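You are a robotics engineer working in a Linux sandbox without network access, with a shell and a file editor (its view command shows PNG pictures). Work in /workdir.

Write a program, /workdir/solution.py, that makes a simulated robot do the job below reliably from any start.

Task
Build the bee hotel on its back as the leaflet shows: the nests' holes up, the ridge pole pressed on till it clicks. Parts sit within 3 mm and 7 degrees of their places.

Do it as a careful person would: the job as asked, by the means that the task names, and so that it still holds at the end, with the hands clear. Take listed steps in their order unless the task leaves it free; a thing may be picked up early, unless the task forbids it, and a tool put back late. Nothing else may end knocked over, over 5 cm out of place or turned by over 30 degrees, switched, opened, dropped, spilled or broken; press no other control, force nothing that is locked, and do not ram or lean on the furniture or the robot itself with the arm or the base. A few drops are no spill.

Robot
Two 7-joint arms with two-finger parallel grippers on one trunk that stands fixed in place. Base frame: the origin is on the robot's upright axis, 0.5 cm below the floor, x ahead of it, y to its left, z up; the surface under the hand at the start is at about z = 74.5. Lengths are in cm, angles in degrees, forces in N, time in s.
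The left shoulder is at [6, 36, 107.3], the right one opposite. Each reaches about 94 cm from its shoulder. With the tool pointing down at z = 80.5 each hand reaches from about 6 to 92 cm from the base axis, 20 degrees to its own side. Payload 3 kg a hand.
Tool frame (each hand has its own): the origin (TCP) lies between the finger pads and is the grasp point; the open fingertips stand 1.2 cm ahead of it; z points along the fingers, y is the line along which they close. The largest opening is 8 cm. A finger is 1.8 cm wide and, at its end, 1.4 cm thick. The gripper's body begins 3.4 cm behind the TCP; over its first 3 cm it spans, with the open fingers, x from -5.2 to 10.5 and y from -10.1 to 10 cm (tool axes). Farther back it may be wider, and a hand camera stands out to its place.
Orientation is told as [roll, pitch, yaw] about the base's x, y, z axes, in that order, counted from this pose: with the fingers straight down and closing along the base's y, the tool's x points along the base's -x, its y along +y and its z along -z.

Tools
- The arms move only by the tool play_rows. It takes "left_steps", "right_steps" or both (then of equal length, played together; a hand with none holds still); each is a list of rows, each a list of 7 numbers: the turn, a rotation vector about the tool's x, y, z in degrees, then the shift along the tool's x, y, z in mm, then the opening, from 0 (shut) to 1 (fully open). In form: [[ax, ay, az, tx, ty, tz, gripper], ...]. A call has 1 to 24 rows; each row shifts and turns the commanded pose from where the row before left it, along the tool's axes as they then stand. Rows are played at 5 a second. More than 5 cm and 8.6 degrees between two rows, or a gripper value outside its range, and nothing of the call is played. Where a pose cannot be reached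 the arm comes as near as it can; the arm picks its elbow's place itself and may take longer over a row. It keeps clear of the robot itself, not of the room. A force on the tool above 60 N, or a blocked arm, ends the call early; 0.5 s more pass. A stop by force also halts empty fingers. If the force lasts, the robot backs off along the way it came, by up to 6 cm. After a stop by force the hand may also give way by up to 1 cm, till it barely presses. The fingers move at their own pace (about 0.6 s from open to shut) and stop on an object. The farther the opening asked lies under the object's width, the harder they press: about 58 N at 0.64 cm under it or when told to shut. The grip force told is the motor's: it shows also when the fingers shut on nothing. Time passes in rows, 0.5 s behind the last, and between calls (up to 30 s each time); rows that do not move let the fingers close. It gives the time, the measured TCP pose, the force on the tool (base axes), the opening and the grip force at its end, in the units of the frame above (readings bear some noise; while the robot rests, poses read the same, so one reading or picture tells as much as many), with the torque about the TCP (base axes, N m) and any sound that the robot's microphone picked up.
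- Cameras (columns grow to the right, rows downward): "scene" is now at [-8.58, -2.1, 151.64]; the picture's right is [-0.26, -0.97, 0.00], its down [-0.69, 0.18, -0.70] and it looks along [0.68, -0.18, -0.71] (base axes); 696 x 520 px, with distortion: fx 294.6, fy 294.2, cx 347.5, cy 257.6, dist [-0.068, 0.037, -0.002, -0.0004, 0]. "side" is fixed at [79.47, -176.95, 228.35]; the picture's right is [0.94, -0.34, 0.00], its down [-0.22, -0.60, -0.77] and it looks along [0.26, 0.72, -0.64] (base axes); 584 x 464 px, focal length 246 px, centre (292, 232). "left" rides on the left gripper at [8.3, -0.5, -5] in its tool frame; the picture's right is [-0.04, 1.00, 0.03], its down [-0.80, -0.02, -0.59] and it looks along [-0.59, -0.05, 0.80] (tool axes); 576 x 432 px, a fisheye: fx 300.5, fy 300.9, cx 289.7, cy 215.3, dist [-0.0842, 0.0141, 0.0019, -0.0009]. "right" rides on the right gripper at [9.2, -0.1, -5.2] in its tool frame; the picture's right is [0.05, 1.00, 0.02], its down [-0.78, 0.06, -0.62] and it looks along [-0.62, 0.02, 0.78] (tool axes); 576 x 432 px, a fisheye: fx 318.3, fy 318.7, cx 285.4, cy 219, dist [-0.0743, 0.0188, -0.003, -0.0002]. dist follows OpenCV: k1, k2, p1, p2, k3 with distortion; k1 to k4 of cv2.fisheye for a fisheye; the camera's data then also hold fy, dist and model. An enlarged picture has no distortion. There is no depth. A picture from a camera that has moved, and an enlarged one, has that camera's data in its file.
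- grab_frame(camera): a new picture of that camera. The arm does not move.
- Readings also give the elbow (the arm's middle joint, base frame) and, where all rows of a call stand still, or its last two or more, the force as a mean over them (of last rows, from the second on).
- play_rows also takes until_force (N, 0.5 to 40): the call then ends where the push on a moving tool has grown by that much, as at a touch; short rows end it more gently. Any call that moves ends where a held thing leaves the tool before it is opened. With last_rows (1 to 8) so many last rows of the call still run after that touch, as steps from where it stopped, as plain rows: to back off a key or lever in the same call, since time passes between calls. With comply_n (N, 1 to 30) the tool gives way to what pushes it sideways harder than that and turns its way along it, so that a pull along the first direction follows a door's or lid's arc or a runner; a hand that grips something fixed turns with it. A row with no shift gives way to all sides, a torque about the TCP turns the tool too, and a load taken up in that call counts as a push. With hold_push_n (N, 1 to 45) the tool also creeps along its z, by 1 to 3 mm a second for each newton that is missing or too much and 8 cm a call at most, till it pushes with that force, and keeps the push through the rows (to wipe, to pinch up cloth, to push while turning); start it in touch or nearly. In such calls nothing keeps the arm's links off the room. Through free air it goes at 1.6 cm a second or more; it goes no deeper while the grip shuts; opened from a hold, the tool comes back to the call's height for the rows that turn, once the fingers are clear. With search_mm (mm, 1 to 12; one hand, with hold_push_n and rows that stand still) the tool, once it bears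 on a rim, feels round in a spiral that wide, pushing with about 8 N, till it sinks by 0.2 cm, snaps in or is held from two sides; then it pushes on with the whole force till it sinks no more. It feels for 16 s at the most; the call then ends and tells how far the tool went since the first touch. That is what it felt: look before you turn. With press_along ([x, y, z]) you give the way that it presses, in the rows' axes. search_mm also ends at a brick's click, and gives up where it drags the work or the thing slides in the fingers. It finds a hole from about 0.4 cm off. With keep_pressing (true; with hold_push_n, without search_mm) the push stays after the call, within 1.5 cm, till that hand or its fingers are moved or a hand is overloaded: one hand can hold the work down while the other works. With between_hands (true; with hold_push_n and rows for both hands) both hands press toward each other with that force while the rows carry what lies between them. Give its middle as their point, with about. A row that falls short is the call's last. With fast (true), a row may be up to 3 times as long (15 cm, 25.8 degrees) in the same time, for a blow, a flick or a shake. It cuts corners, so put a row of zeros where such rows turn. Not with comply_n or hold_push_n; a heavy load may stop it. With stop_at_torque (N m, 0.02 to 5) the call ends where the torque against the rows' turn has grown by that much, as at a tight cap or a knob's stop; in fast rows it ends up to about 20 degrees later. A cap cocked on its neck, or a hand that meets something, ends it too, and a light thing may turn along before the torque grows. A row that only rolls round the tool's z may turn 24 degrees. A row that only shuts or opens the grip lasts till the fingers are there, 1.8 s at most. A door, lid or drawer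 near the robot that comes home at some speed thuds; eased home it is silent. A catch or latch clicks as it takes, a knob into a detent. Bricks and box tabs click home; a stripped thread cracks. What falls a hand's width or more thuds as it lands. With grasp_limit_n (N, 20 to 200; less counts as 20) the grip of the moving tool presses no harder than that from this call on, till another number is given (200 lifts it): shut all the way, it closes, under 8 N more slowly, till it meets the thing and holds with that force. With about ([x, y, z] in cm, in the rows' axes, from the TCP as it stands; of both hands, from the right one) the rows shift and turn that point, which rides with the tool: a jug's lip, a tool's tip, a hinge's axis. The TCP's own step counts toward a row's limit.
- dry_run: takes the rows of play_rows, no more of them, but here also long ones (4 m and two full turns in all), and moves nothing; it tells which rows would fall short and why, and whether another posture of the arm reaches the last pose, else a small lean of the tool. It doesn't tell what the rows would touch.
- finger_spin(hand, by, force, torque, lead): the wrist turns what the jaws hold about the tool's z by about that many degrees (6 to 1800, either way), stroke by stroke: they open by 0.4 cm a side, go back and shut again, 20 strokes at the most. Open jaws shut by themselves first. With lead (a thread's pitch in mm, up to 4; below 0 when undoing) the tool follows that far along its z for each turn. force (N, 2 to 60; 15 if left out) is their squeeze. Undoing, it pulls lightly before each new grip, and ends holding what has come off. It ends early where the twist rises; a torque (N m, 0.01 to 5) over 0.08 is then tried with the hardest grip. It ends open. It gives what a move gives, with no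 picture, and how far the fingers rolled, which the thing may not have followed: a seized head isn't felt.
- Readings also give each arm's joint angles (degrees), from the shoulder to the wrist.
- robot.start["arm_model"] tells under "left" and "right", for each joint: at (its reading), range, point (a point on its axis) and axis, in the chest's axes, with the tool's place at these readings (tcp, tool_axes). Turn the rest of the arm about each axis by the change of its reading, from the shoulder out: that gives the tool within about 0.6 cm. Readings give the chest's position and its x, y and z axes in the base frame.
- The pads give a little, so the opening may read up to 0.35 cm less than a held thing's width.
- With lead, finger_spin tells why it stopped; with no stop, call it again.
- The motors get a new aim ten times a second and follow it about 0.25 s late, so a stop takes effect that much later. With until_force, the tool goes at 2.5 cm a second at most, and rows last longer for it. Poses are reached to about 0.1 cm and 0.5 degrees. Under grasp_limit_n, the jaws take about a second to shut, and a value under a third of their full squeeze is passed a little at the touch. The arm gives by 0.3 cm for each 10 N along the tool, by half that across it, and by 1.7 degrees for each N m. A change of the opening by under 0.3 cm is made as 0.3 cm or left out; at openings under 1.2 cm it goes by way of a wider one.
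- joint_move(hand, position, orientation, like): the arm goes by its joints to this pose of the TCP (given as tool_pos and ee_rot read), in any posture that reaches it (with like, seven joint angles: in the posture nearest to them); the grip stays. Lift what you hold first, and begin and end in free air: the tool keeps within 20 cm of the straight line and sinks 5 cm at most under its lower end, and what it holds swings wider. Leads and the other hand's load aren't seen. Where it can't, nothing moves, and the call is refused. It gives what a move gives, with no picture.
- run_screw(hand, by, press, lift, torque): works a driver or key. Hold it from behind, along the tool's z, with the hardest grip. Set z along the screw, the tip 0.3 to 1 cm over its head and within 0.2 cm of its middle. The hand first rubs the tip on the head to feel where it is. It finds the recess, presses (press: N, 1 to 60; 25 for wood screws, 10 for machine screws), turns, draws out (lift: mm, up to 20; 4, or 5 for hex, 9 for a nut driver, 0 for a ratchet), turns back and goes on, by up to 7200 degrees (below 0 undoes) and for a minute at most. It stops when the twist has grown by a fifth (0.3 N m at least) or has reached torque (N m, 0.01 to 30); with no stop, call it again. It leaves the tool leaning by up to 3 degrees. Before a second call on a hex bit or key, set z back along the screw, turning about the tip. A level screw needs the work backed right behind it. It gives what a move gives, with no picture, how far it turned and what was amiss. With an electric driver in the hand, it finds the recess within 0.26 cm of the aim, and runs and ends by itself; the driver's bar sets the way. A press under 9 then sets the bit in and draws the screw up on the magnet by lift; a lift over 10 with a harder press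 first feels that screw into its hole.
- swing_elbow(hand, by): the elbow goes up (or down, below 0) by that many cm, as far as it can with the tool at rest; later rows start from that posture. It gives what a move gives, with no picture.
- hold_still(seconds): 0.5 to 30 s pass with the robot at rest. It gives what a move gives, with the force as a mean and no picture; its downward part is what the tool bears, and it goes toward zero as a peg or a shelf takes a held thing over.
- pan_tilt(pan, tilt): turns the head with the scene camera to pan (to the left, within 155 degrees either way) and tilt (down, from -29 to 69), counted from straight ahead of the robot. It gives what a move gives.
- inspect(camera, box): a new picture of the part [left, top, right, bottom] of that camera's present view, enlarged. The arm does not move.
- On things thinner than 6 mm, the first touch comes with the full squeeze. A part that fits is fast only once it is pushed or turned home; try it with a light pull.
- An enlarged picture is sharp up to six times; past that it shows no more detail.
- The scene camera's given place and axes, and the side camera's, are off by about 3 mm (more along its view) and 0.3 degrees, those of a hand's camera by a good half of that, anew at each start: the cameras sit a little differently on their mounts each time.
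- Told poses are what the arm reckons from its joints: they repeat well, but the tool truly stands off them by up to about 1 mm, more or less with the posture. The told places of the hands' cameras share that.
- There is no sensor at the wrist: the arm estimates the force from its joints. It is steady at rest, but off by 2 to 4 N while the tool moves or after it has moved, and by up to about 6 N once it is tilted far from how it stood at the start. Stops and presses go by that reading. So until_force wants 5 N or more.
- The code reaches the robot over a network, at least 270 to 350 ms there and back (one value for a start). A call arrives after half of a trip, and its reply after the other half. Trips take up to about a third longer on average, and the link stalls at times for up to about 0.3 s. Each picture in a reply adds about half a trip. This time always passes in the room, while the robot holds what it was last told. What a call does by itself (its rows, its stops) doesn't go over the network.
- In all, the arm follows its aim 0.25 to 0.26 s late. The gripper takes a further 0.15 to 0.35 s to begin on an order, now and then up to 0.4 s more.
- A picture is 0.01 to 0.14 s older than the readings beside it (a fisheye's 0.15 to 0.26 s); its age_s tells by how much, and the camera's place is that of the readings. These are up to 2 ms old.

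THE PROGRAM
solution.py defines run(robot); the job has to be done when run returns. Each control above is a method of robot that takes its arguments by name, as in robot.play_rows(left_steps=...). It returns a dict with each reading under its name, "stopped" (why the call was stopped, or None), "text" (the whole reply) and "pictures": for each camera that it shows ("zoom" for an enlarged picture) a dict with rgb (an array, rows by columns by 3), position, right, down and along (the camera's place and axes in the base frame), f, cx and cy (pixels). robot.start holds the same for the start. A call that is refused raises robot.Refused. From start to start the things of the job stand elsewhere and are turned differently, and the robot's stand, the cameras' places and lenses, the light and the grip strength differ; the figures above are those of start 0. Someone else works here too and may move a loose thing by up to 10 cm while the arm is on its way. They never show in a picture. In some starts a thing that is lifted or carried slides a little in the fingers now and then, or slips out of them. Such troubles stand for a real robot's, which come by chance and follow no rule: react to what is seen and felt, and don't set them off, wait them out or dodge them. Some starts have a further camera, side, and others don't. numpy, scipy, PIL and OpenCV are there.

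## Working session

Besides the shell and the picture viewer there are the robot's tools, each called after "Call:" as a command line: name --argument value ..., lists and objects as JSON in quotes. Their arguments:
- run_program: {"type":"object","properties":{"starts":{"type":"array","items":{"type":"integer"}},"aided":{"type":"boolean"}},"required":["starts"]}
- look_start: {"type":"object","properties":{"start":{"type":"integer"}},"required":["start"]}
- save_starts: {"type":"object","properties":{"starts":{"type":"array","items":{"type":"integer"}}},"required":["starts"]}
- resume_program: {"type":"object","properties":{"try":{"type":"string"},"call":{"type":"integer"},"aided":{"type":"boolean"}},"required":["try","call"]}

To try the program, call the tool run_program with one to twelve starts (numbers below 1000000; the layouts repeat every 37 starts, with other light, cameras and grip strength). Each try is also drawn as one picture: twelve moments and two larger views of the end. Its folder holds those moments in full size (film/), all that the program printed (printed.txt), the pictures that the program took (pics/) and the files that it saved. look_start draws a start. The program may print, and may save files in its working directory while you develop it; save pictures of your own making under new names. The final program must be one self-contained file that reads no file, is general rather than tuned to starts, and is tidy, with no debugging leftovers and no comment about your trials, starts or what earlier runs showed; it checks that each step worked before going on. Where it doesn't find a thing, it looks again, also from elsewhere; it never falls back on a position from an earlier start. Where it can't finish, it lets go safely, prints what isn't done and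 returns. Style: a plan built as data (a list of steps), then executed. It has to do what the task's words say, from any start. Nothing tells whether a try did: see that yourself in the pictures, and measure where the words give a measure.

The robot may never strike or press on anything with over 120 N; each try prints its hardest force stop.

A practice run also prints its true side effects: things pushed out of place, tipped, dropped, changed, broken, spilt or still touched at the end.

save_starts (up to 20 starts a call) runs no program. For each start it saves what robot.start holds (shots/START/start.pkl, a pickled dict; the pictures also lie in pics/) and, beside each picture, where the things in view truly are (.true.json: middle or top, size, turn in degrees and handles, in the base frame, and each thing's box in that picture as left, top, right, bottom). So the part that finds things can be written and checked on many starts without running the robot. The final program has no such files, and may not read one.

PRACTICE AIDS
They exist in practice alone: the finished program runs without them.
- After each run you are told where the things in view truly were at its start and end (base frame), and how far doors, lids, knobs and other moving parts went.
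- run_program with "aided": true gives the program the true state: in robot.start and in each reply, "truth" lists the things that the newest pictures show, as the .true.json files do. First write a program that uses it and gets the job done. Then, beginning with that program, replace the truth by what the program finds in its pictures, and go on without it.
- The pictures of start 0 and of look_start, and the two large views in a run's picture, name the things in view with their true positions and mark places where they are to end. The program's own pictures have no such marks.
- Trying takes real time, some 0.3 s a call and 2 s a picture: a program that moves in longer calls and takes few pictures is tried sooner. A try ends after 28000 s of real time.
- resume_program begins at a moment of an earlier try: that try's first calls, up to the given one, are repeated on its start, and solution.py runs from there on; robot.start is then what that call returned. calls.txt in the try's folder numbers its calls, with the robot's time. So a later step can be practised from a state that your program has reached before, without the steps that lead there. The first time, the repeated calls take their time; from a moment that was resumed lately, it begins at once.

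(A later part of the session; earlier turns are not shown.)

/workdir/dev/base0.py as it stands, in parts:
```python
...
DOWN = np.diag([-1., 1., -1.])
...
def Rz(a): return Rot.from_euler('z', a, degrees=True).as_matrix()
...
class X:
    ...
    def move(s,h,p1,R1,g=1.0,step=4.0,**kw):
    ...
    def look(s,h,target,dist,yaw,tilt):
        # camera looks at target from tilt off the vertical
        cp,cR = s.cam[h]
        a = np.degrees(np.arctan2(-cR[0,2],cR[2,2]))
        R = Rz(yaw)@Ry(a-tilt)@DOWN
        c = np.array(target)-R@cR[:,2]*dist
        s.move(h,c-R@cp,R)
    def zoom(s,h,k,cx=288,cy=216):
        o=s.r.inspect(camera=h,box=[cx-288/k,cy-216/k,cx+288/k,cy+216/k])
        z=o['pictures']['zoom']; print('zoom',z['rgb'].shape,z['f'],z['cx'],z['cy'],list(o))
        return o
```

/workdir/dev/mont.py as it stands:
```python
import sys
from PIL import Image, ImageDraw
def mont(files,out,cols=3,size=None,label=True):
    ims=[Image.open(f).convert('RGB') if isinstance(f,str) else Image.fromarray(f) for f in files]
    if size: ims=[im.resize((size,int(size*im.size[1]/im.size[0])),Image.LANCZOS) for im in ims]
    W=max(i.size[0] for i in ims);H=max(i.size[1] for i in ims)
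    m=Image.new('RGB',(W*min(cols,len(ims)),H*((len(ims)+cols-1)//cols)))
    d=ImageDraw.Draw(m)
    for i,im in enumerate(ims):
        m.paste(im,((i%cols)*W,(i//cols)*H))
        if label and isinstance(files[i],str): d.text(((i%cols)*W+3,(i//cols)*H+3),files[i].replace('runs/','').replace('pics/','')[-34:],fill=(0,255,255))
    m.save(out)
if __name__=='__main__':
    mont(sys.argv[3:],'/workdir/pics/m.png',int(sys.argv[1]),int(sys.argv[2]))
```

View /workdir/pics/m.png

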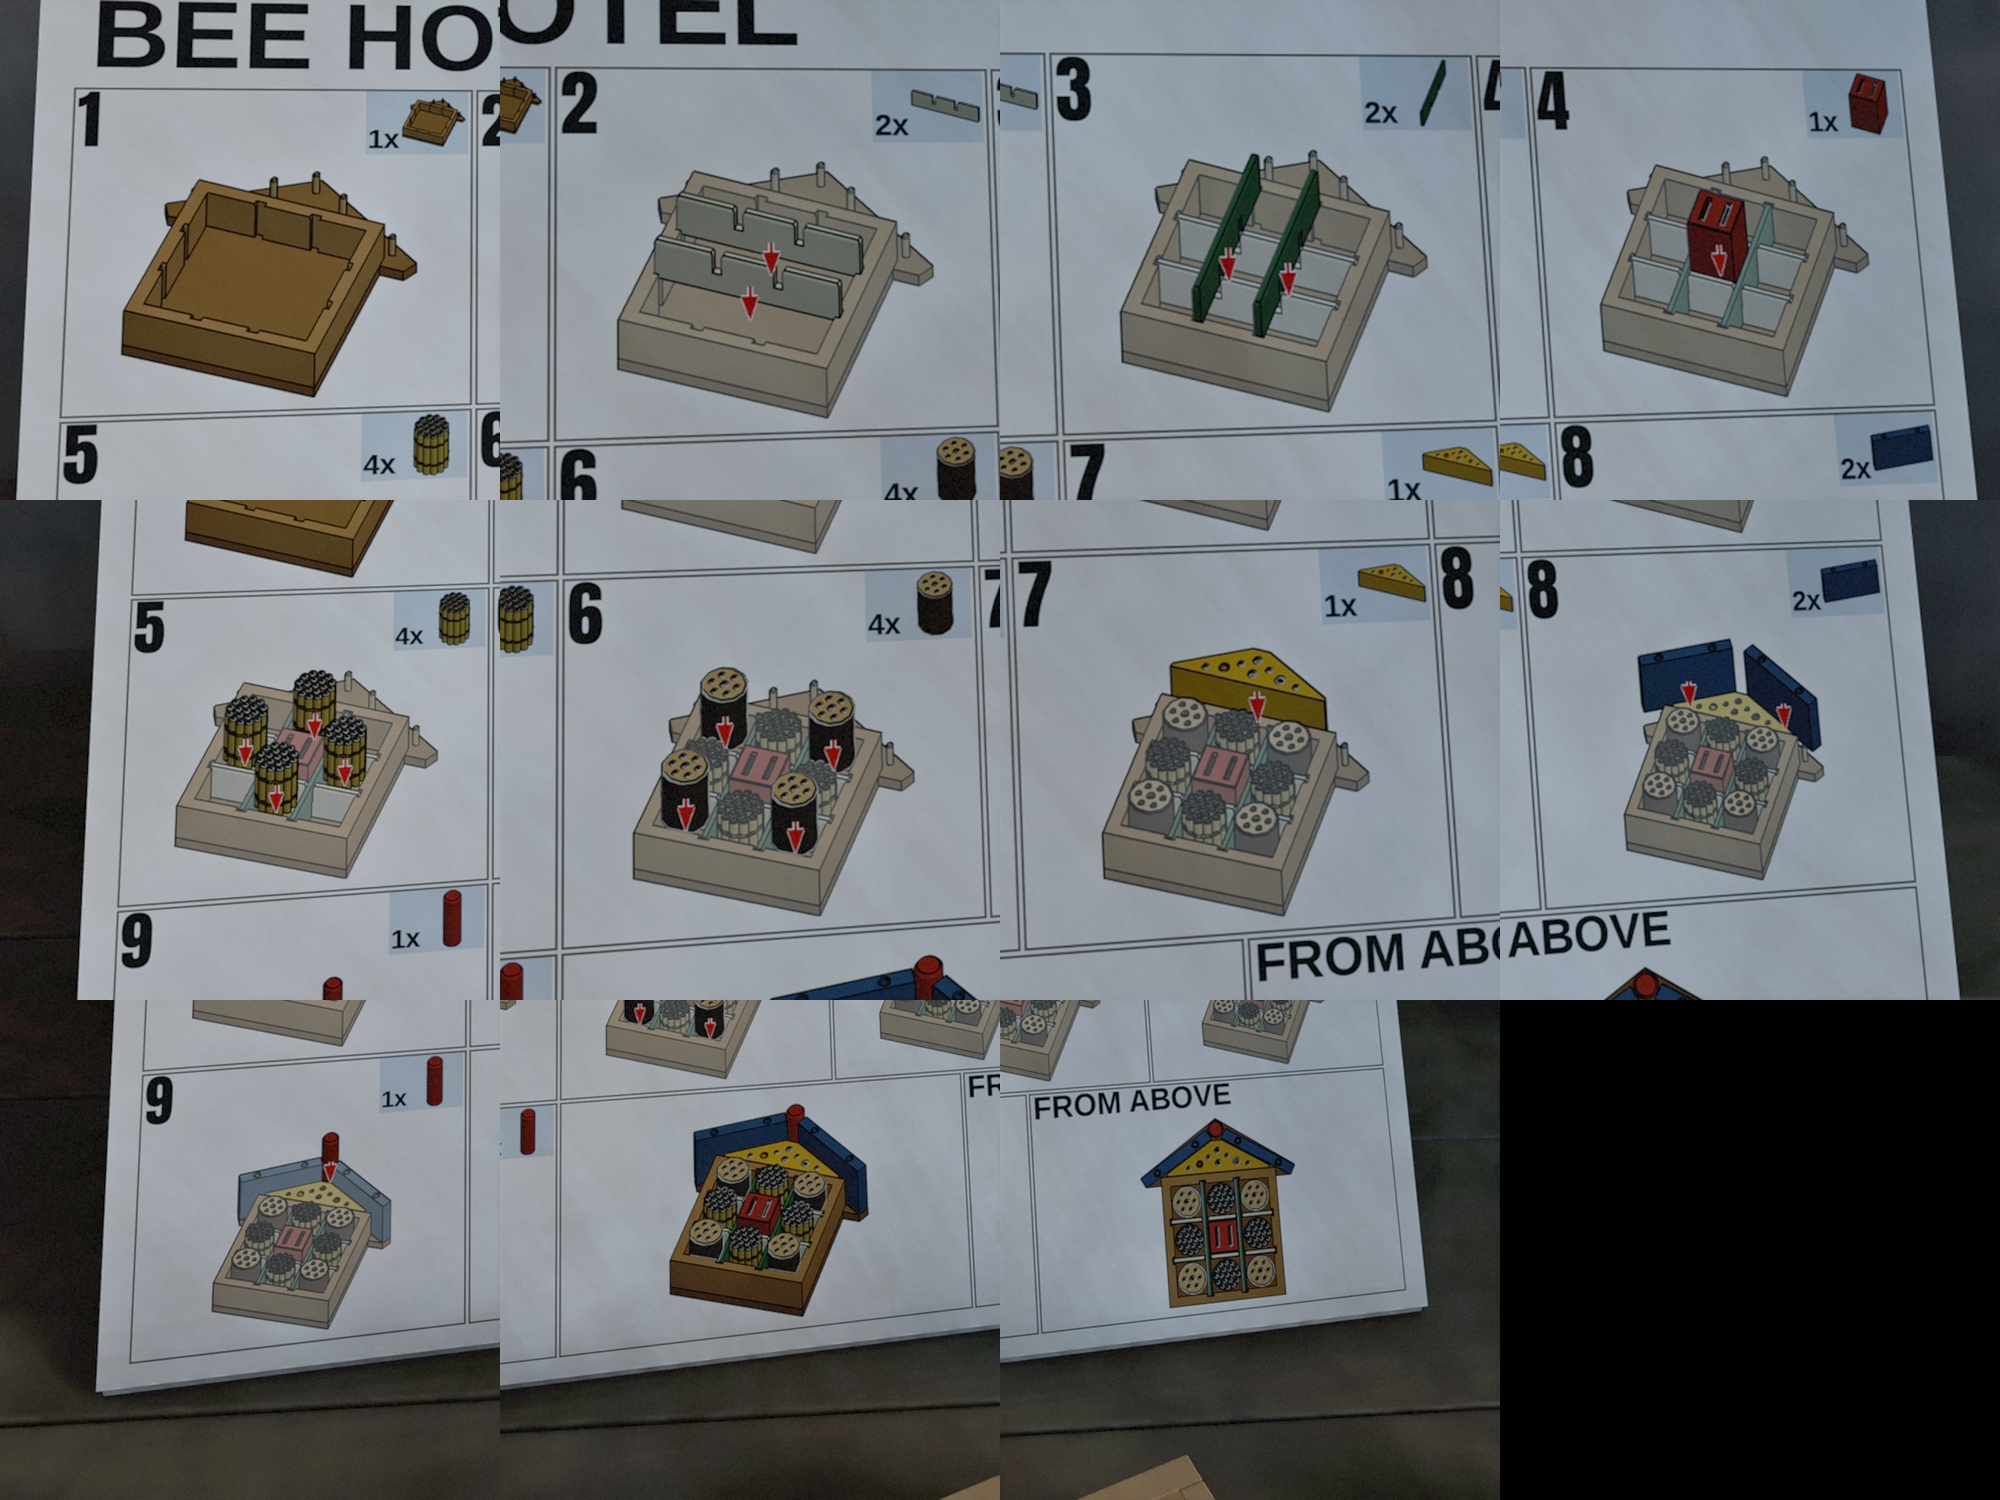

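View /workdir/pics/m2.png

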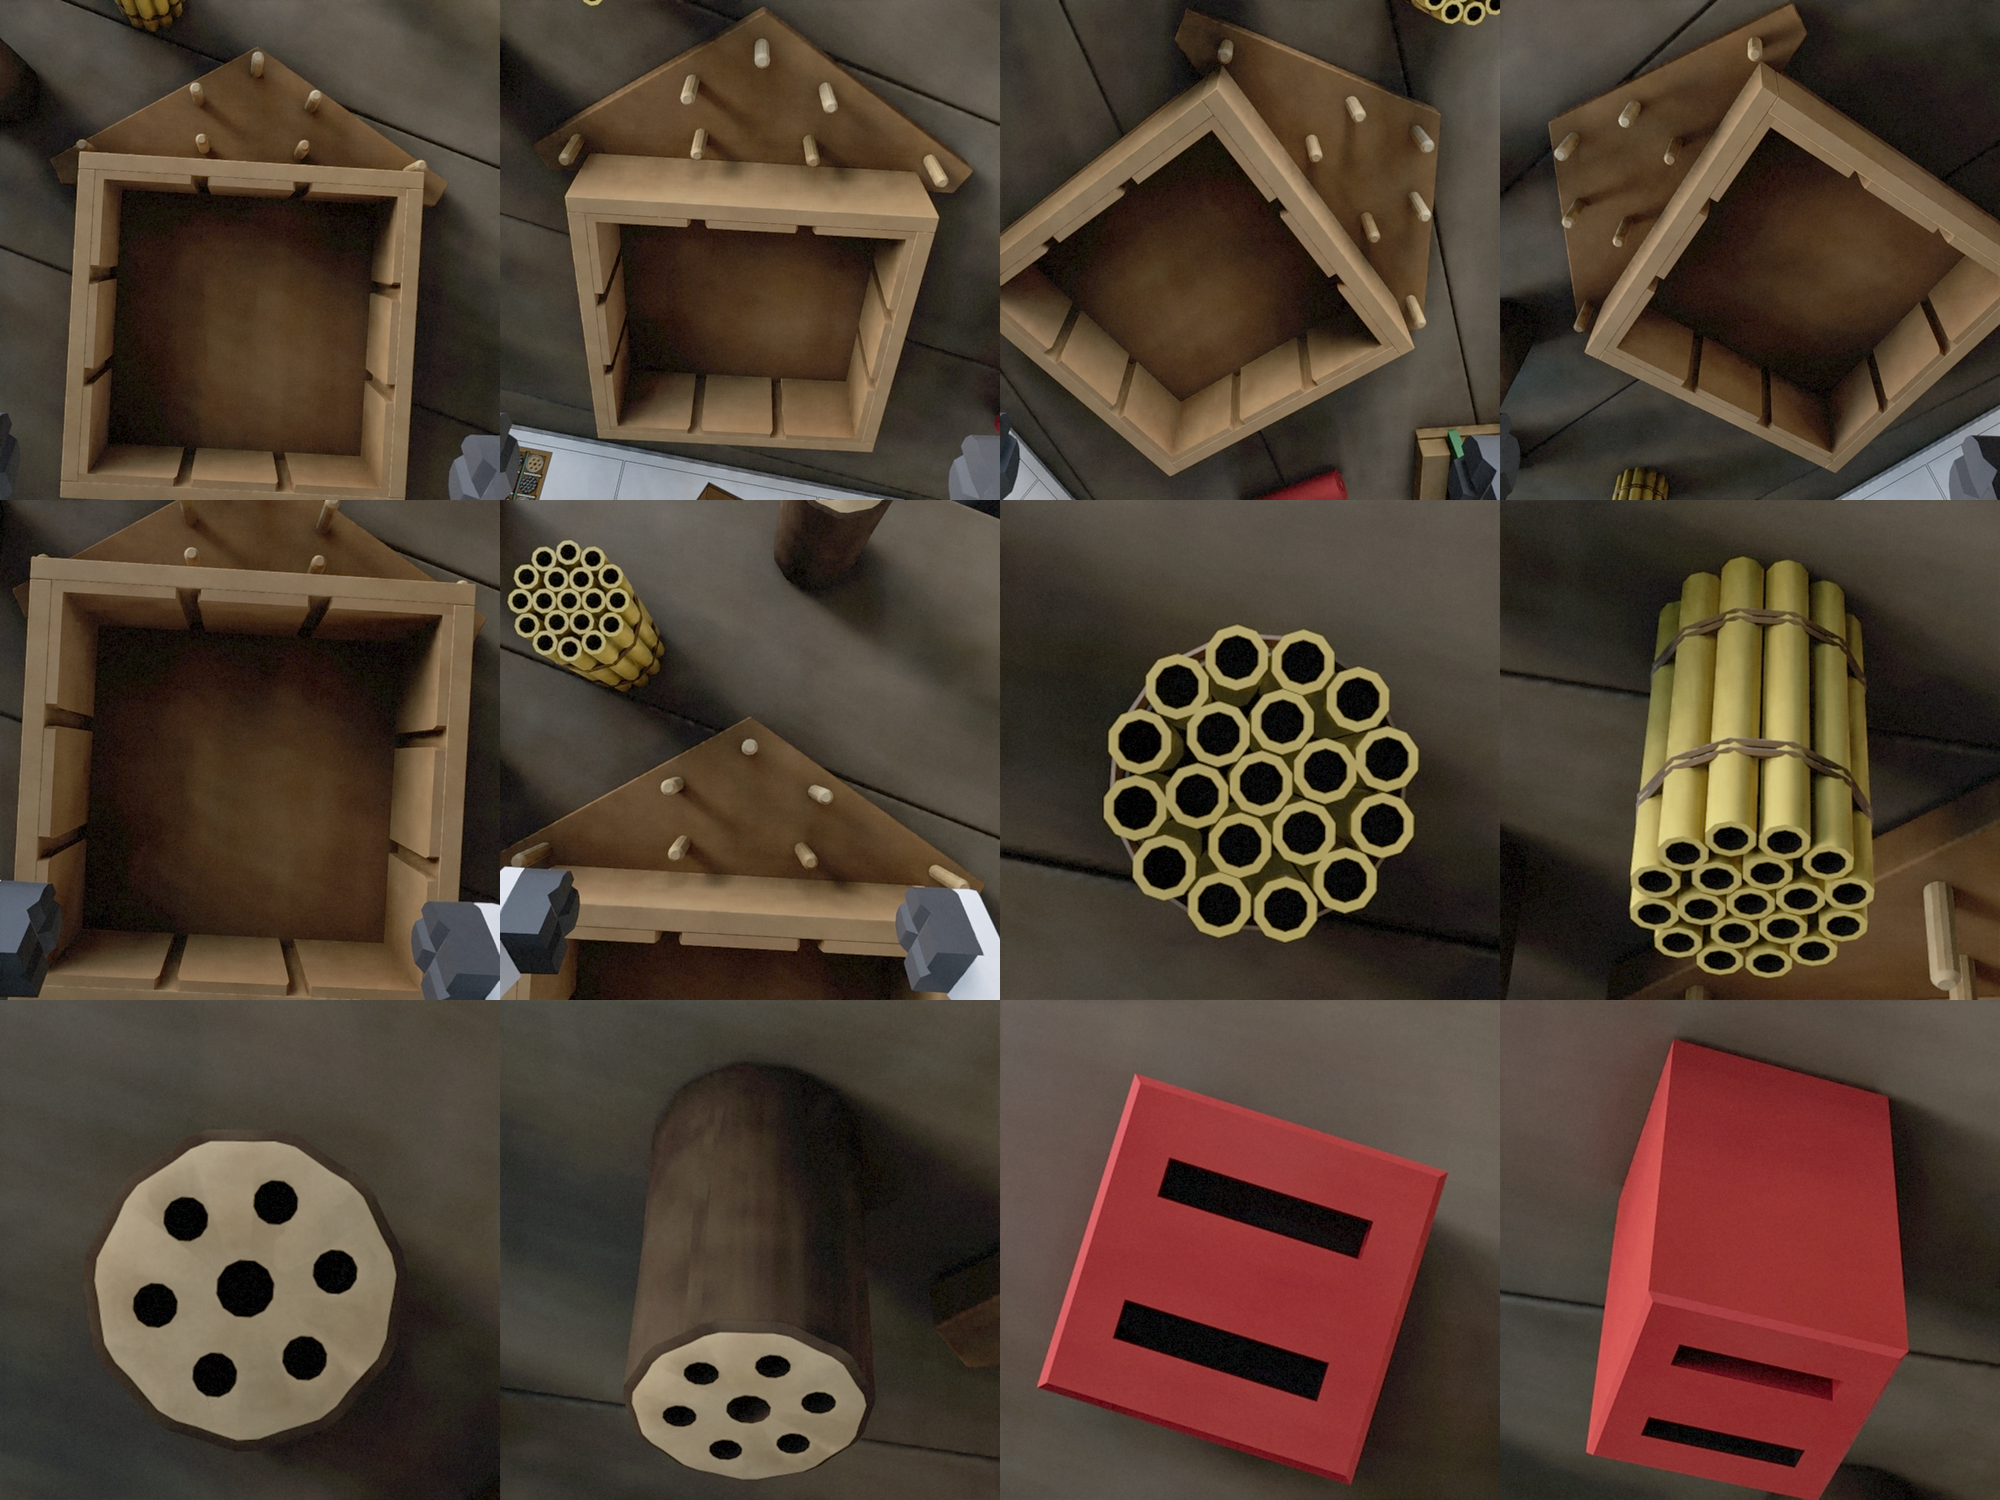

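View /workdir/pics/m3.png

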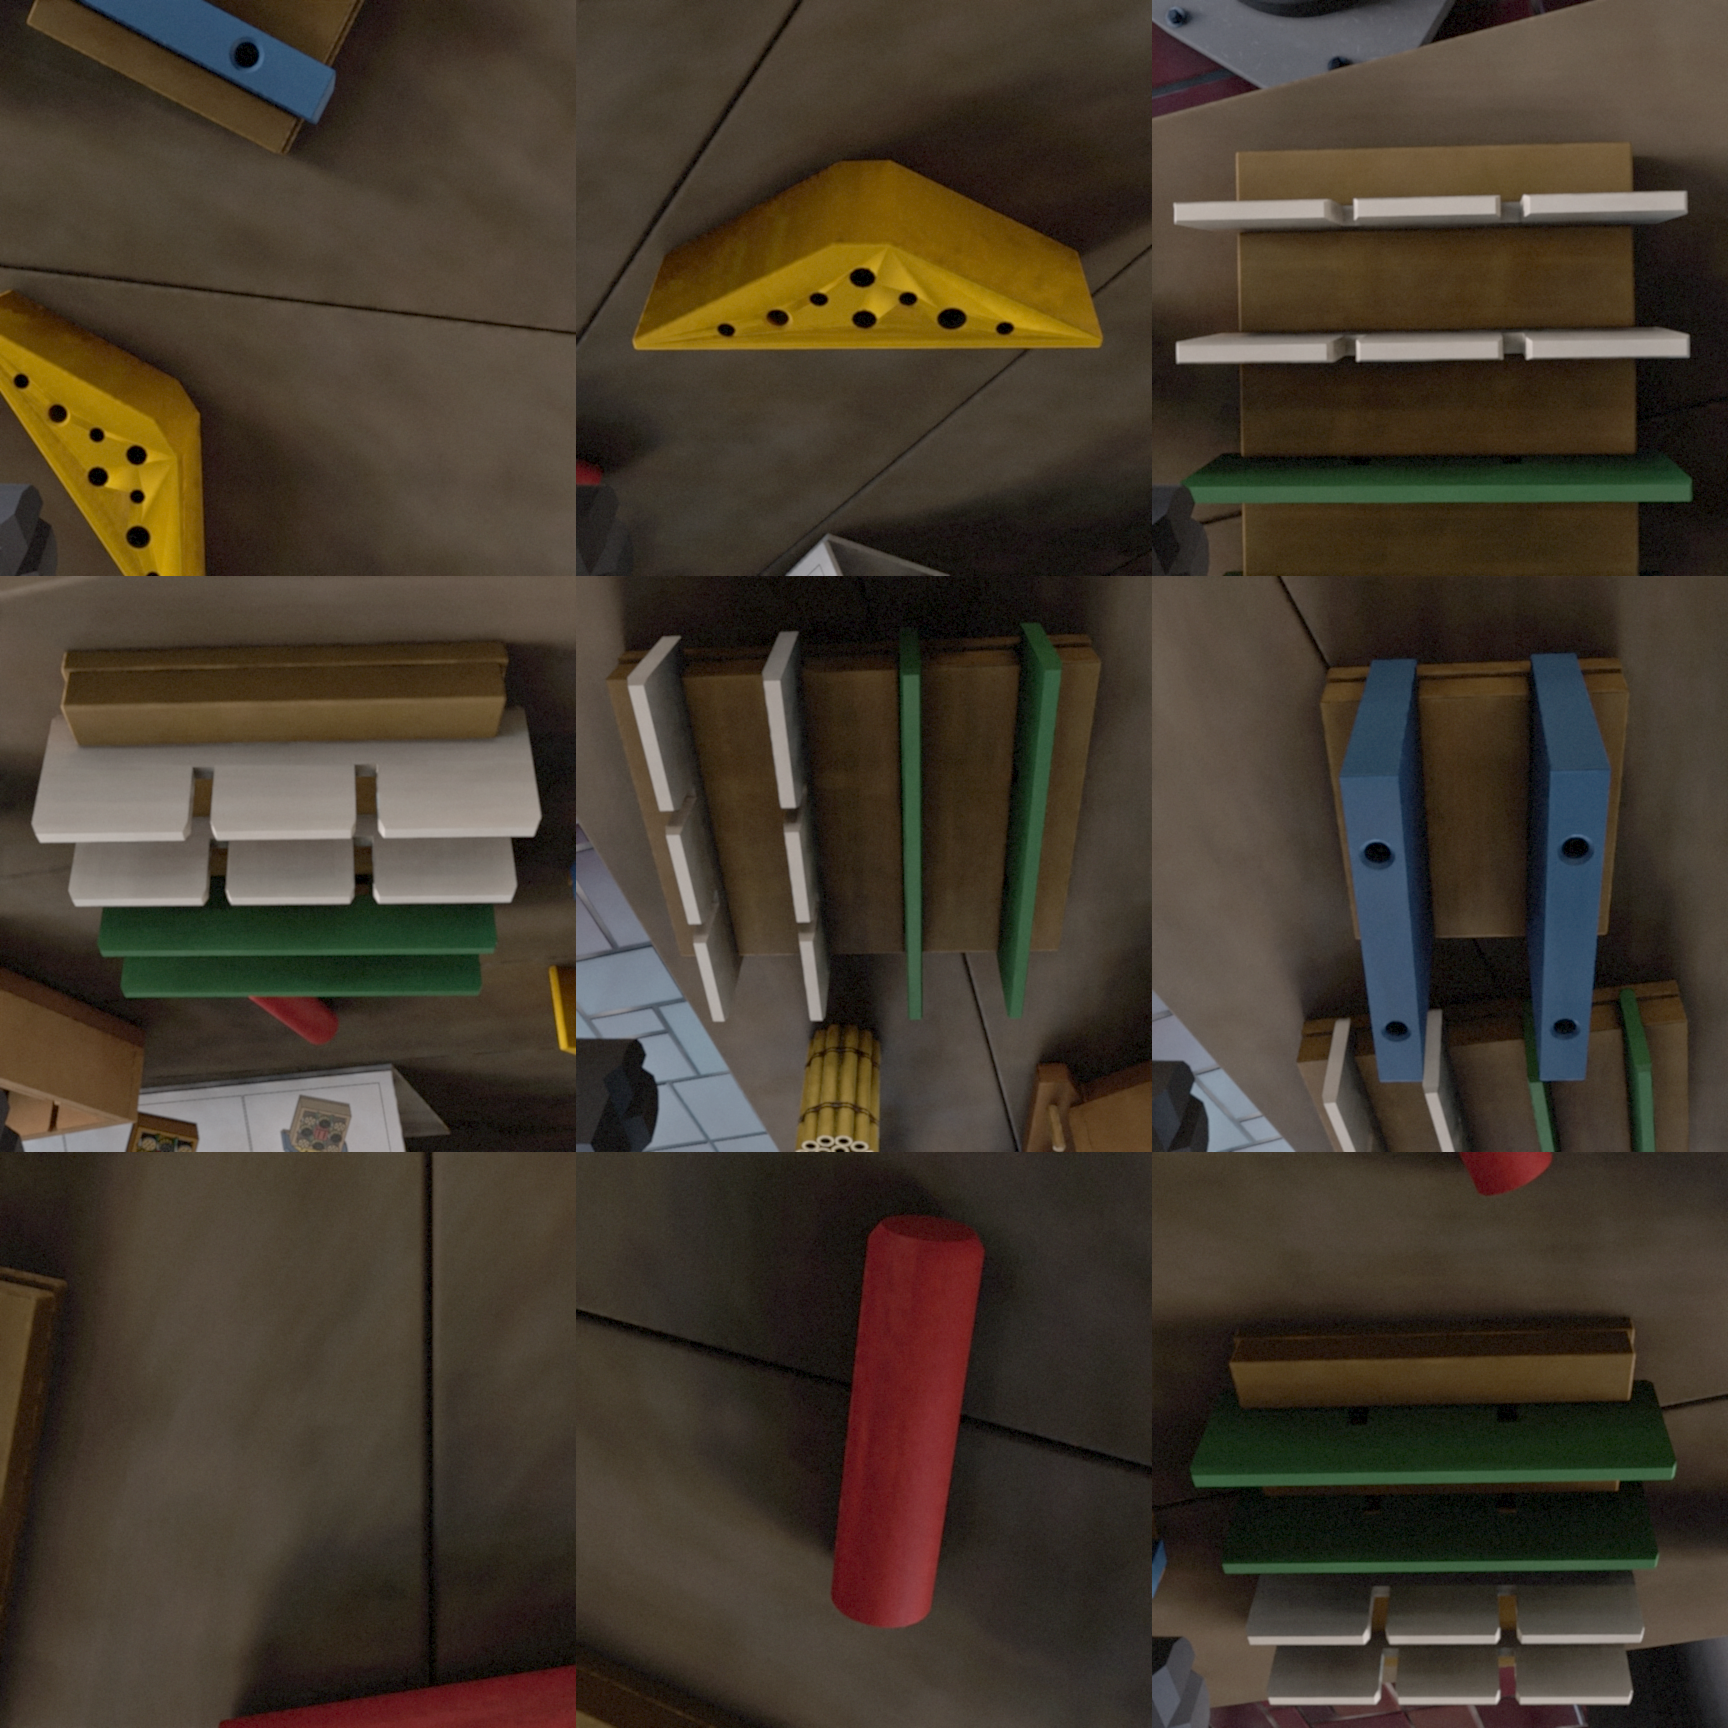

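```bash
cd /workdir
python3 -c "
import json,pickle,glob,numpy as np
L=np.array([6,36]);R=np.array([6,-36])
for s in range(37):
    seen={}
    for f in glob.glob(f'shots/{s}/pics/*.true.json'):
        for t in json.load(open(f))['things']: seen[(t['name'],tuple(t['centre']))]=t
    T=list(seen.values())
    g=lambda n:[t for t in T if t['name']==n]
    d=lambda t:(np.linalg.norm(t['centre'][:2]-L),np.linalg.norm(t['centre'][:2]-R))
    f=lambda ts:'%3.0f/%3.0f'%tuple(np.max([d(t) for t in ts],0))
    N=g('cane bundle')+g('drilled log')
    gb=g('gable block')[0]; v=gb['centre'][:2]-L
    rel=(gb['yaw']-np.degrees(np.arctan2(v[1],v[0]))+90)%180-90
    A=N+g('slotted nest block')
    md=min(np.linalg.norm(np.subtract(a['centre'],b['centre'])) for a in A for b in A if a is not b)
    print('%2d'%s,'shell',f(g('bee hotel shell')),'%4d'%g('bee hotel shell')[0]['yaw'],'div',f(g('slotted divider')),'roof',f(g('roof board')),'gab',f([gb]),'%3.0f'%rel,'blk',f(g('slotted nest block')),'nests',sorted([round(min(d(t))) for t in N])[-3:],'mind %.1f'%md)
"
cat dev/base0.py > solution.py; cat >> solution.py <<'EOF'
def run(robot):
    x=X(robot); h='right'
    def show(tag,o):
        print(tag,o['t'],o[h+'_tool_pos'],o[h+'_ee_rot'],o[h+'_force'],o[h+'_opening'],o['stopped'],round(time.time()-t0,1)); x.last=o
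    t0=time.time()
    x.move('left',[50,35,105],DOWN)
    x.move(h,[70,-10,90],DOWN)
    Z=[0,0,0,0,0,0,1]
    for i in range(3): show('zero',robot.play_rows(right_steps=[Z]))
    show('hold',robot.hold_still(seconds=1))
    for i in range(6): show('+.3mm',robot.play_rows(right_steps=[[0,0,0,0,.3,0,1]]))
    for i in range(6): show('-.3mm',robot.play_rows(right_steps=[[0,0,0,0,-.3,0,1]]))
    for i in range(3): show('+.2deg',robot.play_rows(right_steps=[[0,0,.2,0,0,0,1]]))
    for i in range(3): show('-.2deg',robot.play_rows(right_steps=[[0,0,-.2,0,0,0,1]]))
    for i in range(2):
        show('+5cm',robot.play_rows(right_steps=[[0,0,0,25,0,0,1]]*2))
        show('hold',robot.hold_still(seconds=.5))
        show('-5cm',robot.play_rows(right_steps=[[0,0,0,-25,0,0,1]]*2))
        show('hold',robot.hold_still(seconds=.5))
    show('turn+shift',robot.play_rows(right_steps=[[0,0,8,40,0,0,1],Z,Z]))
    show('back',robot.play_rows(right_steps=[[0,0,-8,0,0,0,1],[0,0,0,-40,0,0,1],Z,Z]))
    for g in (1,.5,.25,0):
        show('grip',robot.play_rows(right_steps=[[0,0,0,0,0,0,g]]))
        robot.grab_frame(camera=h)
    o=robot.dry_run(right_steps=[[0,0,0,-200,0,0,1]]); print(o)
    x.move(h,[62,-14,80],Rz(90)@DOWN,0)
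    x.move(h,[77,-14,86],Rz(90)@DOWN,0) if 0 else 0
    x.move(h,[62,-14,95],DOWN,0)
    x.move(h,[66,-66,95],DOWN,0)
    x.move(h,[66,-66,78],Rz(90)@DOWN,0)
    o=robot.play_rows(right_steps=[[0,0,0,0,0,2,0]]*20,until_force=6); show('touch',o); print(o['text'])
    show('hold',robot.hold_still(seconds=1))
    show('zero',robot.play_rows(right_steps=[[0,0,0,0,0,0,0]]*2))
    for i in range(3): show('+2mm',robot.play_rows(right_steps=[[0,0,0,0,0,2,0]]+[[0]*7]*2))
    show('-20mm',robot.play_rows(right_steps=[[0,0,0,0,0,-20,0]]+[[0]*7]*2))
    x.move(h,[60,-30,100],DOWN,0)
    x.move(h,[55,-15,100],Rz(0)@DOWN,1)
    x.look('left',[55,-15,103],34,-90,80)
    for yaw,g in ((0,1),(90,1),(90,0),(-90,.5)):
        x.move(h,[55,-15,100],Rz(yaw)@DOWN,g); robot.hold_still(seconds=1)
        robot.inspect(camera='left',box=[288-130,216-130,288+130,216+130])
        robot.inspect(camera='left',box=[288-50,195-50,288+50,195+50])
    try:
        z=robot.inspect(camera='left',box=[-100,-100,200,200]); print(z['text'],{k:v for k,v in z['pictures']['zoom'].items() if k!='rgb'})
    except robot.Refused as e: print('refused',e)
    print(time.time()-t0)
EOF
sed -i '/x.move(h,\[62,-14,80\]/d; /x.move(h,\[77,-14,86\]/d' solution.py
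```

```text
 0 shell  87/ 59  100 div  67/ 65 roof  58/ 76 gab  78/ 88  47 blk  92/ 42 nests [53, 61, 69] mind 8.8
 1 shell  84/ 73 -112 div  78/ 86 roof  71/ 98 gab  72/ 92  10 blk 118/ 81 nests [70, 75, 76] mind 5.5
 2 shell  74/ 72  173 div  64/ 84 roof  53/ 93 gab  81/105 -60 blk  85/ 46 nests [70, 73, 85] mind 7.1
 3 shell  85/ 77  180 div  64/ 78 roof  59/ 92 gab  72/101 -71 blk  97/ 60 nests [67, 72, 81] mind 7.5
 4 shell  64/ 75  -84 div  57/ 90 roof  39/ 87 gab  69/100 -79 blk  91/ 70 nests [69, 79, 81] mind 7.1
 5 shell  70/ 73 -101 div  63/ 85 roof  47/ 87 gab  70/104 -11 blk  79/ 55 nests [73, 80, 83] mind 7.9
 6 shell  76/ 82  -98 div  64/ 92 roof  47/ 96 gab  77/114  54 blk  95/ 68 nests [76, 78, 88] mind 7.4
 7 shell  79/ 67  -92 div  61/ 92 roof  65/ 75 gab  78/ 88 -88 blk  87/ 50 nests [65, 77, 77] mind 5.8
 8 shell  75/ 72 -101 div  70/ 83 roof  55/ 92 gab  83/ 97 -62 blk 111/ 74 nests [66, 68, 78] mind 6.1
 9 shell  87/ 66 -115 div  69/ 70 roof  51/ 73 gab  73/ 84 -69 blk 117/ 59 nests [66, 70, 70] mind 6.7
10 shell  83/ 69   -8 div  73/ 84 roof  59/ 87 gab  87/100  59 blk  62/ 51 nests [60, 65, 78] mind 7.1
11 shell  86/ 72  -75 div  77/ 86 roof  62/ 90 gab  88/ 96  75 blk 108/ 65 nests [77, 82, 87] mind 10.1
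12 shell  80/ 76 -177 div  61/ 82 roof  49/ 86 gab  76/ 96 -12 blk  85/ 51 nests [71, 74, 77] mind 8.6
13 shell  76/ 72  -93 div  62/ 77 roof  48/ 83 gab  61/ 96 -83 blk 102/ 63 nests [72, 75, 86] mind 6.9
14 shell  71/ 73 -158 div  56/ 79 roof  43/ 83 gab  63/ 96 -55 blk  97/ 82 nests [69, 72, 87] mind 8.0
15 shell  79/ 69  -67 div  59/ 77 roof  45/ 82 gab  68/ 83 -56 blk  89/ 53 nests [71, 74, 82] mind 5.9
16 shell  66/ 77  -68 div  51/ 81 roof  39/ 87 gab  61/104 -85 blk  64/ 58 nests [66, 78, 80] mind 7.5
17 shell  72/ 78  -90 div  53/ 82 roof  42/ 88 gab  65/109 -27 blk  50/ 66 nests [68, 72, 74] mind 5.5
18 shell  79/ 84  -87 div  63/ 90 roof  55/ 95 gab  70/106  23 blk 104/ 85 nests [77, 79, 83] mind 6.3
19 shell  81/ 63 -101 div  72/ 75 roof  57/ 84 gab  62/ 47 -25 blk  74/ 41 nests [62, 67, 70] mind 5.4
20 shell  79/ 75 -119 div  68/ 87 roof  48/ 88 gab  72/103  31 blk 106/ 61 nests [67, 69, 80] mind 6.2
21 shell  90/ 64  -84 div  68/ 66 roof  53/ 70 gab  81/ 73  50 blk  93/ 49 nests [57, 63, 70] mind 5.9
22 shell  76/ 73  -96 div  67/ 83 roof  48/ 89 gab  75/ 91 -87 blk  85/ 44 nests [66, 71, 72] mind 6.6
23 shell  82/ 74  -86 div  72/ 81 roof  55/ 88 gab  89/100  79 blk  82/ 45 nests [67, 70, 79] mind 8.0
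24 shell  75/ 73 -106 div  64/ 85 roof  59/ 95 gab  76/103   3 blk  93/ 71 nests [60, 63, 67] mind 5.6
25 shell  71/ 78  -91 div  58/ 82 roof  51/ 90 gab  73/111 -44 blk 104/ 69 nests [70, 80, 81] mind 6.6
26 shell  84/ 77 -118 div  73/ 85 roof  54/ 90 gab  71/ 98  51 blk  89/ 63 nests [73, 78, 81] mind 8.2
27 shell  90/ 65  -84 div  69/ 71 roof  58/ 78 gab  85/ 85   3 blk  91/ 42 nests [57, 72, 75] mind 5.4
28 shell  86/ 58  -91 div  69/ 63 roof  54/ 71 gab  76/ 81  79 blk  99/ 51 nests [61, 65, 73] mind 9.9
29 shell  70/ 85  -66 div  60/ 94 roof  44/100 gab  69/103 -22 blk  95/ 89 nests [70, 73, 87] mind 6.2
30 shell  74/ 59 -178 div  56/ 91 roof  66/ 77 gab  72/ 90  10 blk  89/ 42 nests [71, 75, 76] mind 6.0
31 shell  74/ 77  -72 div  59/ 84 roof  48/ 88 gab  70/101 -22 blk  68/ 56 nests [73, 84, 87] mind 7.7
32 shell  71/ 63 -104 div  57/ 97 roof  60/ 77 gab  73/ 99 -53 blk  81/ 51 nests [68, 73, 84] mind 7.5
33 shell  75/ 74  -85 div  64/ 82 roof  53/ 94 gab  74/ 98  80 blk  94/ 72 nests [70, 71, 77] mind 7.2
34 shell  78/ 68   96 div  64/ 78 roof  52/ 86 gab  73/ 97  42 blk 103/ 66 nests [63, 74, 79] mind 8.5
35 shell  90/ 65  -17 div  73/ 69 roof  58/ 77 gab  87/ 93  22 blk 106/ 48 nests [61, 62, 73] mind 5.9
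36 shell  76/ 69  -76 div  66/ 79 roof  51/ 84 gab  78/103 -59 blk  98/ 56 nests [66, 75, 84] mind 6.4
```

Call:
run_program --starts '[0]'

```text
start 0: the program ran to its end; ended at 103 s after 73 calls; force stops 0; side effects: none; picture: runs/005_start0/film.png
truly, at the start (base frame, cm): bee hotel shell middle [64.6, -27.9, 77.4], turned 100.0 degrees; slotted divider middle [50.2, 2.4, 77.5], turned 69.0 degrees; slotted divider middle [54.0, 1.0, 77.5], turned 69.0 degrees; slotted divider middle [57.8, -0.5, 77.5], turned 69.0 degrees; slotted divider middle [61.5, -1.9, 77.5], turned 69.0 degrees; drilled log middle [44.5, -64.5, 77.7], turned -57.0 degrees; cane bundle middle [48.8, -13.3, 77.7], turned -7.0 degrees; drilled log middle [44.6, -28.7, 77.7], turned -12.0 degrees; cane bundle middle [73.8, -49.2, 77.7], turned -16.0 degrees; slotted nest block middle [46.7, -46.2, 77.7], turned -14.0 degrees; cane bundle middle [51.3, -36.5, 77.7], turned -16.0 degrees; drilled log middle [58.3, -43.3, 77.7], turned -16.0 degrees; cane bundle middle [55.5, -56.2, 77.7], turned 17.0 degrees; drilled log middle [64.0, -54.0, 77.7], turned -37.0 degrees; gable block middle [80.1, 11.7, 76.7], turned 29.0 degrees; roof board middle [60.9, 16.7, 79.1], turned -119.0 degrees
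truly, at the end (base frame, cm): bee hotel shell middle [64.6, -27.9, 77.4], turned 100.0 degrees; slotted divider middle [50.2, 2.4, 77.5], turned 69.0 degrees; slotted divider middle [54.0, 1.0, 77.5], turned 69.0 degrees; slotted divider middle [57.8, -0.5, 77.5], turned 69.0 degrees; slotted divider middle [61.5, -1.9, 77.5], turned 69.0 degrees; drilled log middle [44.5, -64.5, 77.7], turned -57.0 degrees; cane bundle middle [48.8, -13.3, 77.7], turned -7.0 degrees; drilled log middle [44.6, -28.7, 77.7], turned -12.0 degrees; cane bundle middle [73.8, -49.2, 77.7], turned -16.0 degrees; slotted nest block middle [46.7, -46.2, 77.7], turned -14.0 degrees; cane bundle middle [51.3, -36.5, 77.7], turned -16.0 degrees; drilled log middle [58.3, -43.3, 77.7], turned -16.0 degrees; cane bundle middle [55.5, -56.2, 77.7], turned 17.0 degrees; drilled log middle [64.0, -54.0, 77.7], turned -37.0 degrees; gable block middle [80.1, 11.7, 76.7], turned 29.0 degrees; roof board middle [60.9, 16.7, 79.1], turned -119.0 degrees
[ 66. -66.  78.] err [ 0.04 -0.09  0.12] [ 0.   0.1 -0.1] None 59.2 [-0.3, -1.2, 0.7] []
touch 62.9 [66.07, -66.03, 75.73] [0.0, 0.0, 89.9] [-0.5, -0.3, 0.6] 0.0 stopped in row 14 (right hand): the force on the tool changed by as much as was asked; the commanded pose now lies on the row's line, as far along as the tool got 34.2
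t: 62.9
left_tool_pos: [49.99, 34.98, 105.04]
left_ee_rot: [0.0, 0.0, 0.0]
left_force: [-2.1, -0.8, -0.5]
left_torque: [0.13, -0.09, -0.01]
left_opening: 8.01
left_grasp_force: 0.1
left_joint angles: [9.1, -17.3, -7.5, 140.4, -2.6, 56.7, 3.5]
left_elbow: [4.6, 37.29, 139.9]
right_tool_pos: [66.07, -66.03, 75.73]
right_ee_rot: [0.0, 0.0, 89.9]
right_force: [-0.5, -0.3, 0.6]
right_torque: [0.0, -0.05, 0.09]
right_opening: 0.0
right_grasp_force: 44.5
right_joint angles: [-37.9, 48.7, 12.4, 95.5, -15.5, 37.4, -107.2]
right_elbow: [30.03, -52.5, 122.1]
right joints allow a turn about the tool's z of: [260.0, -120.0]
chest position: [0.0, -0.01, 107.29]
chest axes: [[1.0, 0.0, 0.0], [0.0, 1.0, 0.0], [0.0, 0.0, 1.0]]
head pan, tilt: [-15.0, 45.5]
stopped in row 14 (right hand): the force on the tool changed by as much as was asked; the commanded pose now lies on the row's line, as far along as the tool got
hold 64.7 [66.07, -66.04, 75.73] [0.0, 0.0, 89.9] [-0.4, -0.3, 0.3] 0.0 None 35.4
zero 66.0 [66.07, -66.04, 75.73] [0.0, 0.0, 89.9] [-0.6, -0.3, 0.3] 0.0 None 35.9
+2mm 67.4 [66.07, -66.04, 75.72] [0.0, 0.0, 89.9] [-2.2, 0.3, 4.3] 0.0 None 36.6
+2mm 68.8 [66.07, -66.04, 75.72] [0.0, 0.0, 89.9] [-4.0, 1.4, 8.2] 0.0 None 37.4
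+2mm 70.2 [66.07, -66.04, 75.72] [0.0, 0.0, 89.9] [-5.8, 2.0, 12.0] 0.0 None 38.5
-20mm 71.7 [66.04, -66.01, 77.11] [0.0, 0.0, 89.9] [-1.0, -0.8, 0.9] 0.0 None 39.2
move right [ 60. -30. 100.] err [-0.05  0.05 -0.12] [ 0.4 -0.1  0.1] None 74.9 [-0.5, -0.4, -1.2] []
move right [ 55. -15. 100.] err [0.01 0.05 0.17] [-0.2  0.1  0.3] None 76.5 [-0.9, -1.3, 0.3] []
move left [ 57.16   8.94 111.11] err [ 0.04 -0.01  0.06] [ 0.1  -0.14  0.  ] None 80.2 [0.4, 1.1, -0.5] []
move right [ 55. -15. 100.] err [ 0.04 -0.01 -0.05] [ 0.2 -0.1 -0.2] None 81.3 [-0.4, 1.0, 0.1] []
move right [ 55. -15. 100.] err [ 0.03  0.05 -0.01] [-0.1 -0.1 -0.1] None 87.3 [0.2, -0.7, -0.1] []
move right [ 55. -15. 100.] err [ 0.01 -0.04 -0.02] [-0.1 -0.1  0.1] None 91.6 [0.3, -0.4, 0.0] []
move right [ 55. -15. 100.] err [ 0.   -0.05 -0.03] [-0.4 -0.3  0.2] None 99.8 [-0.1, -0.2, -1.7] []
refused -100 is not a number from 0 to 576
62.499512910842896
```

```bash
cd /workdir; d=$(ls -d runs/* | tail -1); head -52 $d/printed.txt | cut -c1-600; python3 -c "
import sys,glob; sys.path.insert(0,'/workdir/dev')
from mont import mont
mont(sorted(glob.glob('$d/pics/*right.png'))[1:]+sorted(glob.glob('$d/pics/*zoom.png'))[:8],'/workdir/pics/m.png',4,480)"
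```

```text
move left [ 50.  35. 105.] err [0.03 0.01 0.05] [ 0.2 -0.1  0. ] None 2.7 [-2.6, -2.2, -1.2] []
move right [ 70. -10.  90.] err [-0.03  0.    0.09] [ 0.1  0.2 -0. ] None 5.8 [-0.1, -0.4, 0.8] []
zero 6.9 [69.93, -10.04, 90.06] [0.0, 0.0, 0.0] [-0.1, -0.1, -0.7] 8.01 None 3.4
zero 8.1 [69.93, -10.04, 90.06] [0.0, 0.0, 0.0] [0.1, 0.0, -0.5] 8.01 None 3.9
zero 9.1 [69.93, -10.04, 90.06] [0.0, 0.0, 0.0] [-0.1, 0.0, -0.7] 8.01 None 4.4
hold 10.9 [69.93, -10.04, 90.06] [0.0, 0.0, 0.0] [-0.1, 0.2, -0.7] 8.01 None 5.2
+.3mm 12.0 [69.95, -9.95, 90.06] [0.0, 0.0, 0.0] [-0.1, -0.5, -0.5] 8.01 None 6.1
+.3mm 13.0 [69.95, -9.95, 90.06] [0.0, 0.0, 0.0] [-0.1, -0.3, -0.5] 8.01 None 6.5
+.3mm 14.1 [69.95, -9.95, 90.06] [0.0, 0.0, 0.0] [-0.1, -0.3, -0.3] 8.01 None 7.0
+.3mm 15.1 [69.97, -9.84, 90.05] [0.0, 0.0, 0.0] [0.1, 0.2, -0.5] 8.01 None 7.4
+.3mm 16.1 [69.97, -9.84, 90.04] [0.0, 0.0, 0.0] [0.1, 0.1, -0.4] 8.01 None 7.9
+.3mm 17.1 [69.97, -9.84, 90.04] [0.0, 0.0, 0.0] [0.3, 0.2, -0.3] 8.01 None 8.6
-.3mm 18.1 [69.97, -9.84, 90.04] [0.0, 0.0, 0.0] [0.0, 0.1, -0.3] 8.01 None 9.0
-.3mm 19.2 [69.97, -9.84, 90.04] [0.0, 0.0, 0.0] [-0.1, 0.1, -0.6] 8.01 None 9.5
-.3mm 20.2 [69.97, -9.84, 90.04] [0.0, 0.0, 0.0] [0.2, 0.1, -0.5] 8.01 None 10.0
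-.3mm 21.3 [69.93, -9.95, 90.03] [0.0, 0.0, 0.0] [0.4, 0.2, -0.3] 8.01 None 10.4
-.3mm 22.4 [69.94, -9.94, 90.04] [0.0, 0.0, 0.0] [0.4, 0.0, -0.4] 8.01 None 11.2
-.3mm 23.4 [69.94, -9.94, 90.04] [0.0, 0.0, 0.0] [0.4, 0.1, -0.6] 8.01 None 11.6
+.2deg 24.5 [69.94, -9.94, 90.04] [0.0, 0.0, 0.0] [0.5, 0.1, -0.4] 8.01 None 12.1
+.2deg 25.6 [69.94, -9.94, 90.03] [0.0, 0.0, -0.5] [0.1, 0.0, -0.5] 8.01 None 12.5
+.2deg 26.6 [69.94, -9.94, 90.04] [0.0, 0.0, -0.5] [0.3, -0.2, -0.4] 8.01 None 13.0
-.2deg 27.6 [69.94, -9.94, 90.03] [0.0, 0.0, -0.5] [0.1, -0.1, -0.4] 8.01 None 13.8
-.2deg 28.6 [69.94, -9.94, 90.04] [0.0, 0.0, -0.5] [0.3, -0.1, -0.3] 8.01 None 14.2
-.2deg 29.9 [69.94, -9.94, 90.04] [0.0, 0.0, 0.0] [0.1, 0.4, -0.4] 8.01 None 14.8
+5cm 31.1 [65.0, -10.03, 89.98] [0.0, -0.1, 0.0] [-0.5, -0.3, 1.0] 8.01 None 15.3
hold 32.4 [64.96, -10.02, 90.08] [0.0, 0.0, 0.0] [-0.3, -0.5, 0.8] 8.01 None 15.9
-5cm 33.6 [70.01, -9.99, 90.1] [0.0, 0.1, 0.1] [-1.0, 0.0, -0.4] 8.01 None 16.9
hold 35.0 [69.99, -10.02, 90.08] [0.0, 0.0, 0.1] [-0.6, -0.2, -0.4] 8.01 None 17.4
+5cm 36.3 [64.91, -10.0, 90.02] [0.0, -0.1, 0.0] [-0.1, 0.0, -1.0] 8.01 None 18.0
hold 37.7 [64.95, -9.99, 90.01] [0.0, 0.0, 0.0] [0.1, 0.0, -1.1] 8.01 None 18.7
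-5cm 39.0 [69.95, -10.01, 90.06] [0.0, 0.1, 0.1] [-0.1, 0.0, 0.5] 8.01 None 19.5
hold 40.3 [69.95, -10.01, 90.07] [0.0, 0.0, 0.0] [-0.1, -0.2, 0.5] 8.01 None 20.1
turn+shift 41.8 [65.97, -10.07, 90.05] [0.1, 0.0, -8.1] [-0.8, 0.2, 0.1] 8.01 None 20.8
back 43.4 [70.01, -9.99, 89.99] [0.1, 0.1, 0.0] [-1.3, -0.4, 0.5] 8.01 None 21.5
grip 44.4 [70.0, -9.99, 90.01] [0.1, 0.0, 0.0] [-1.2, -0.4, 0.3] 8.01 None 22.2
grip 46.3 [70.0, -9.99, 90.01] [0.1, 0.0, 0.0] [-1.3, -0.7, 0.2] 4.0 None 23.9
grip 48.2 [70.0, -9.99, 90.01] [0.1, 0.0, 0.0] [-1.3, -0.7, 0.3] 1.99 None 25.5
grip 50.2 [70.0, -9.99, 90.0] [0.1, 0.0, 0.0] [-1.3, -0.4, 0.2] 0.0 None 27.3
{'stopped': None, 'text': 'right hand would fall short: row 1 (row 1: the arm is stretched; short by 7.7 cm and 0.0 degrees; no clear posture reaches the last pose from here)', 'right hand would fall short': 'row 1 (row 1: the arm is stretched; short by 7.7 cm and 0.0 degrees; no clear posture reaches the last pose from here)', 'pictures': {}}
move right [ 62. -14.  95.] err [-0.02 -0.01 -0.01] [-0.2 -0.1 -0. ] None 52.4 [0.1, -1.0, 0.4] []
move right [ 66. -66.  95.] err [0.03 0.08 0.31] [ 0.1  0.2 -0.2] None 56.0 [-0.3, 0.8, 0.5] []
move right [ 66. -66.  78.] err [ 0.04 -0.09  0.12] [ 0.   0.1 -0.1] None 59.2 [-0.3, -1.2, 0.7] []
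touch 62.9 [66.07, -66.03, 75.73] [0.0, 0.0, 89.9] [-0.5, -0.3, 0.6] 0.0 stopped in row 14 (right hand): the force on the tool changed by as much as was asked; the commanded pose now lies on the row's line, as far along as the tool got 34.2
t: 62.9
left_tool_pos: [49.99, 34.98, 105.04]
left_ee_rot: [0.0, 0.0, 0.0]
left_force: [-2.1, -0.8, -0.5]
left_torque: [0.13, -0.09, -0.01]
left_opening: 8.01
left_grasp_force: 0.1
left_joint angles: [9.1, -17.3, -7.5, 140.4, -2.6, 56.7, 3.5]
left_elbow: [4.6, 37.29, 139.9]
```

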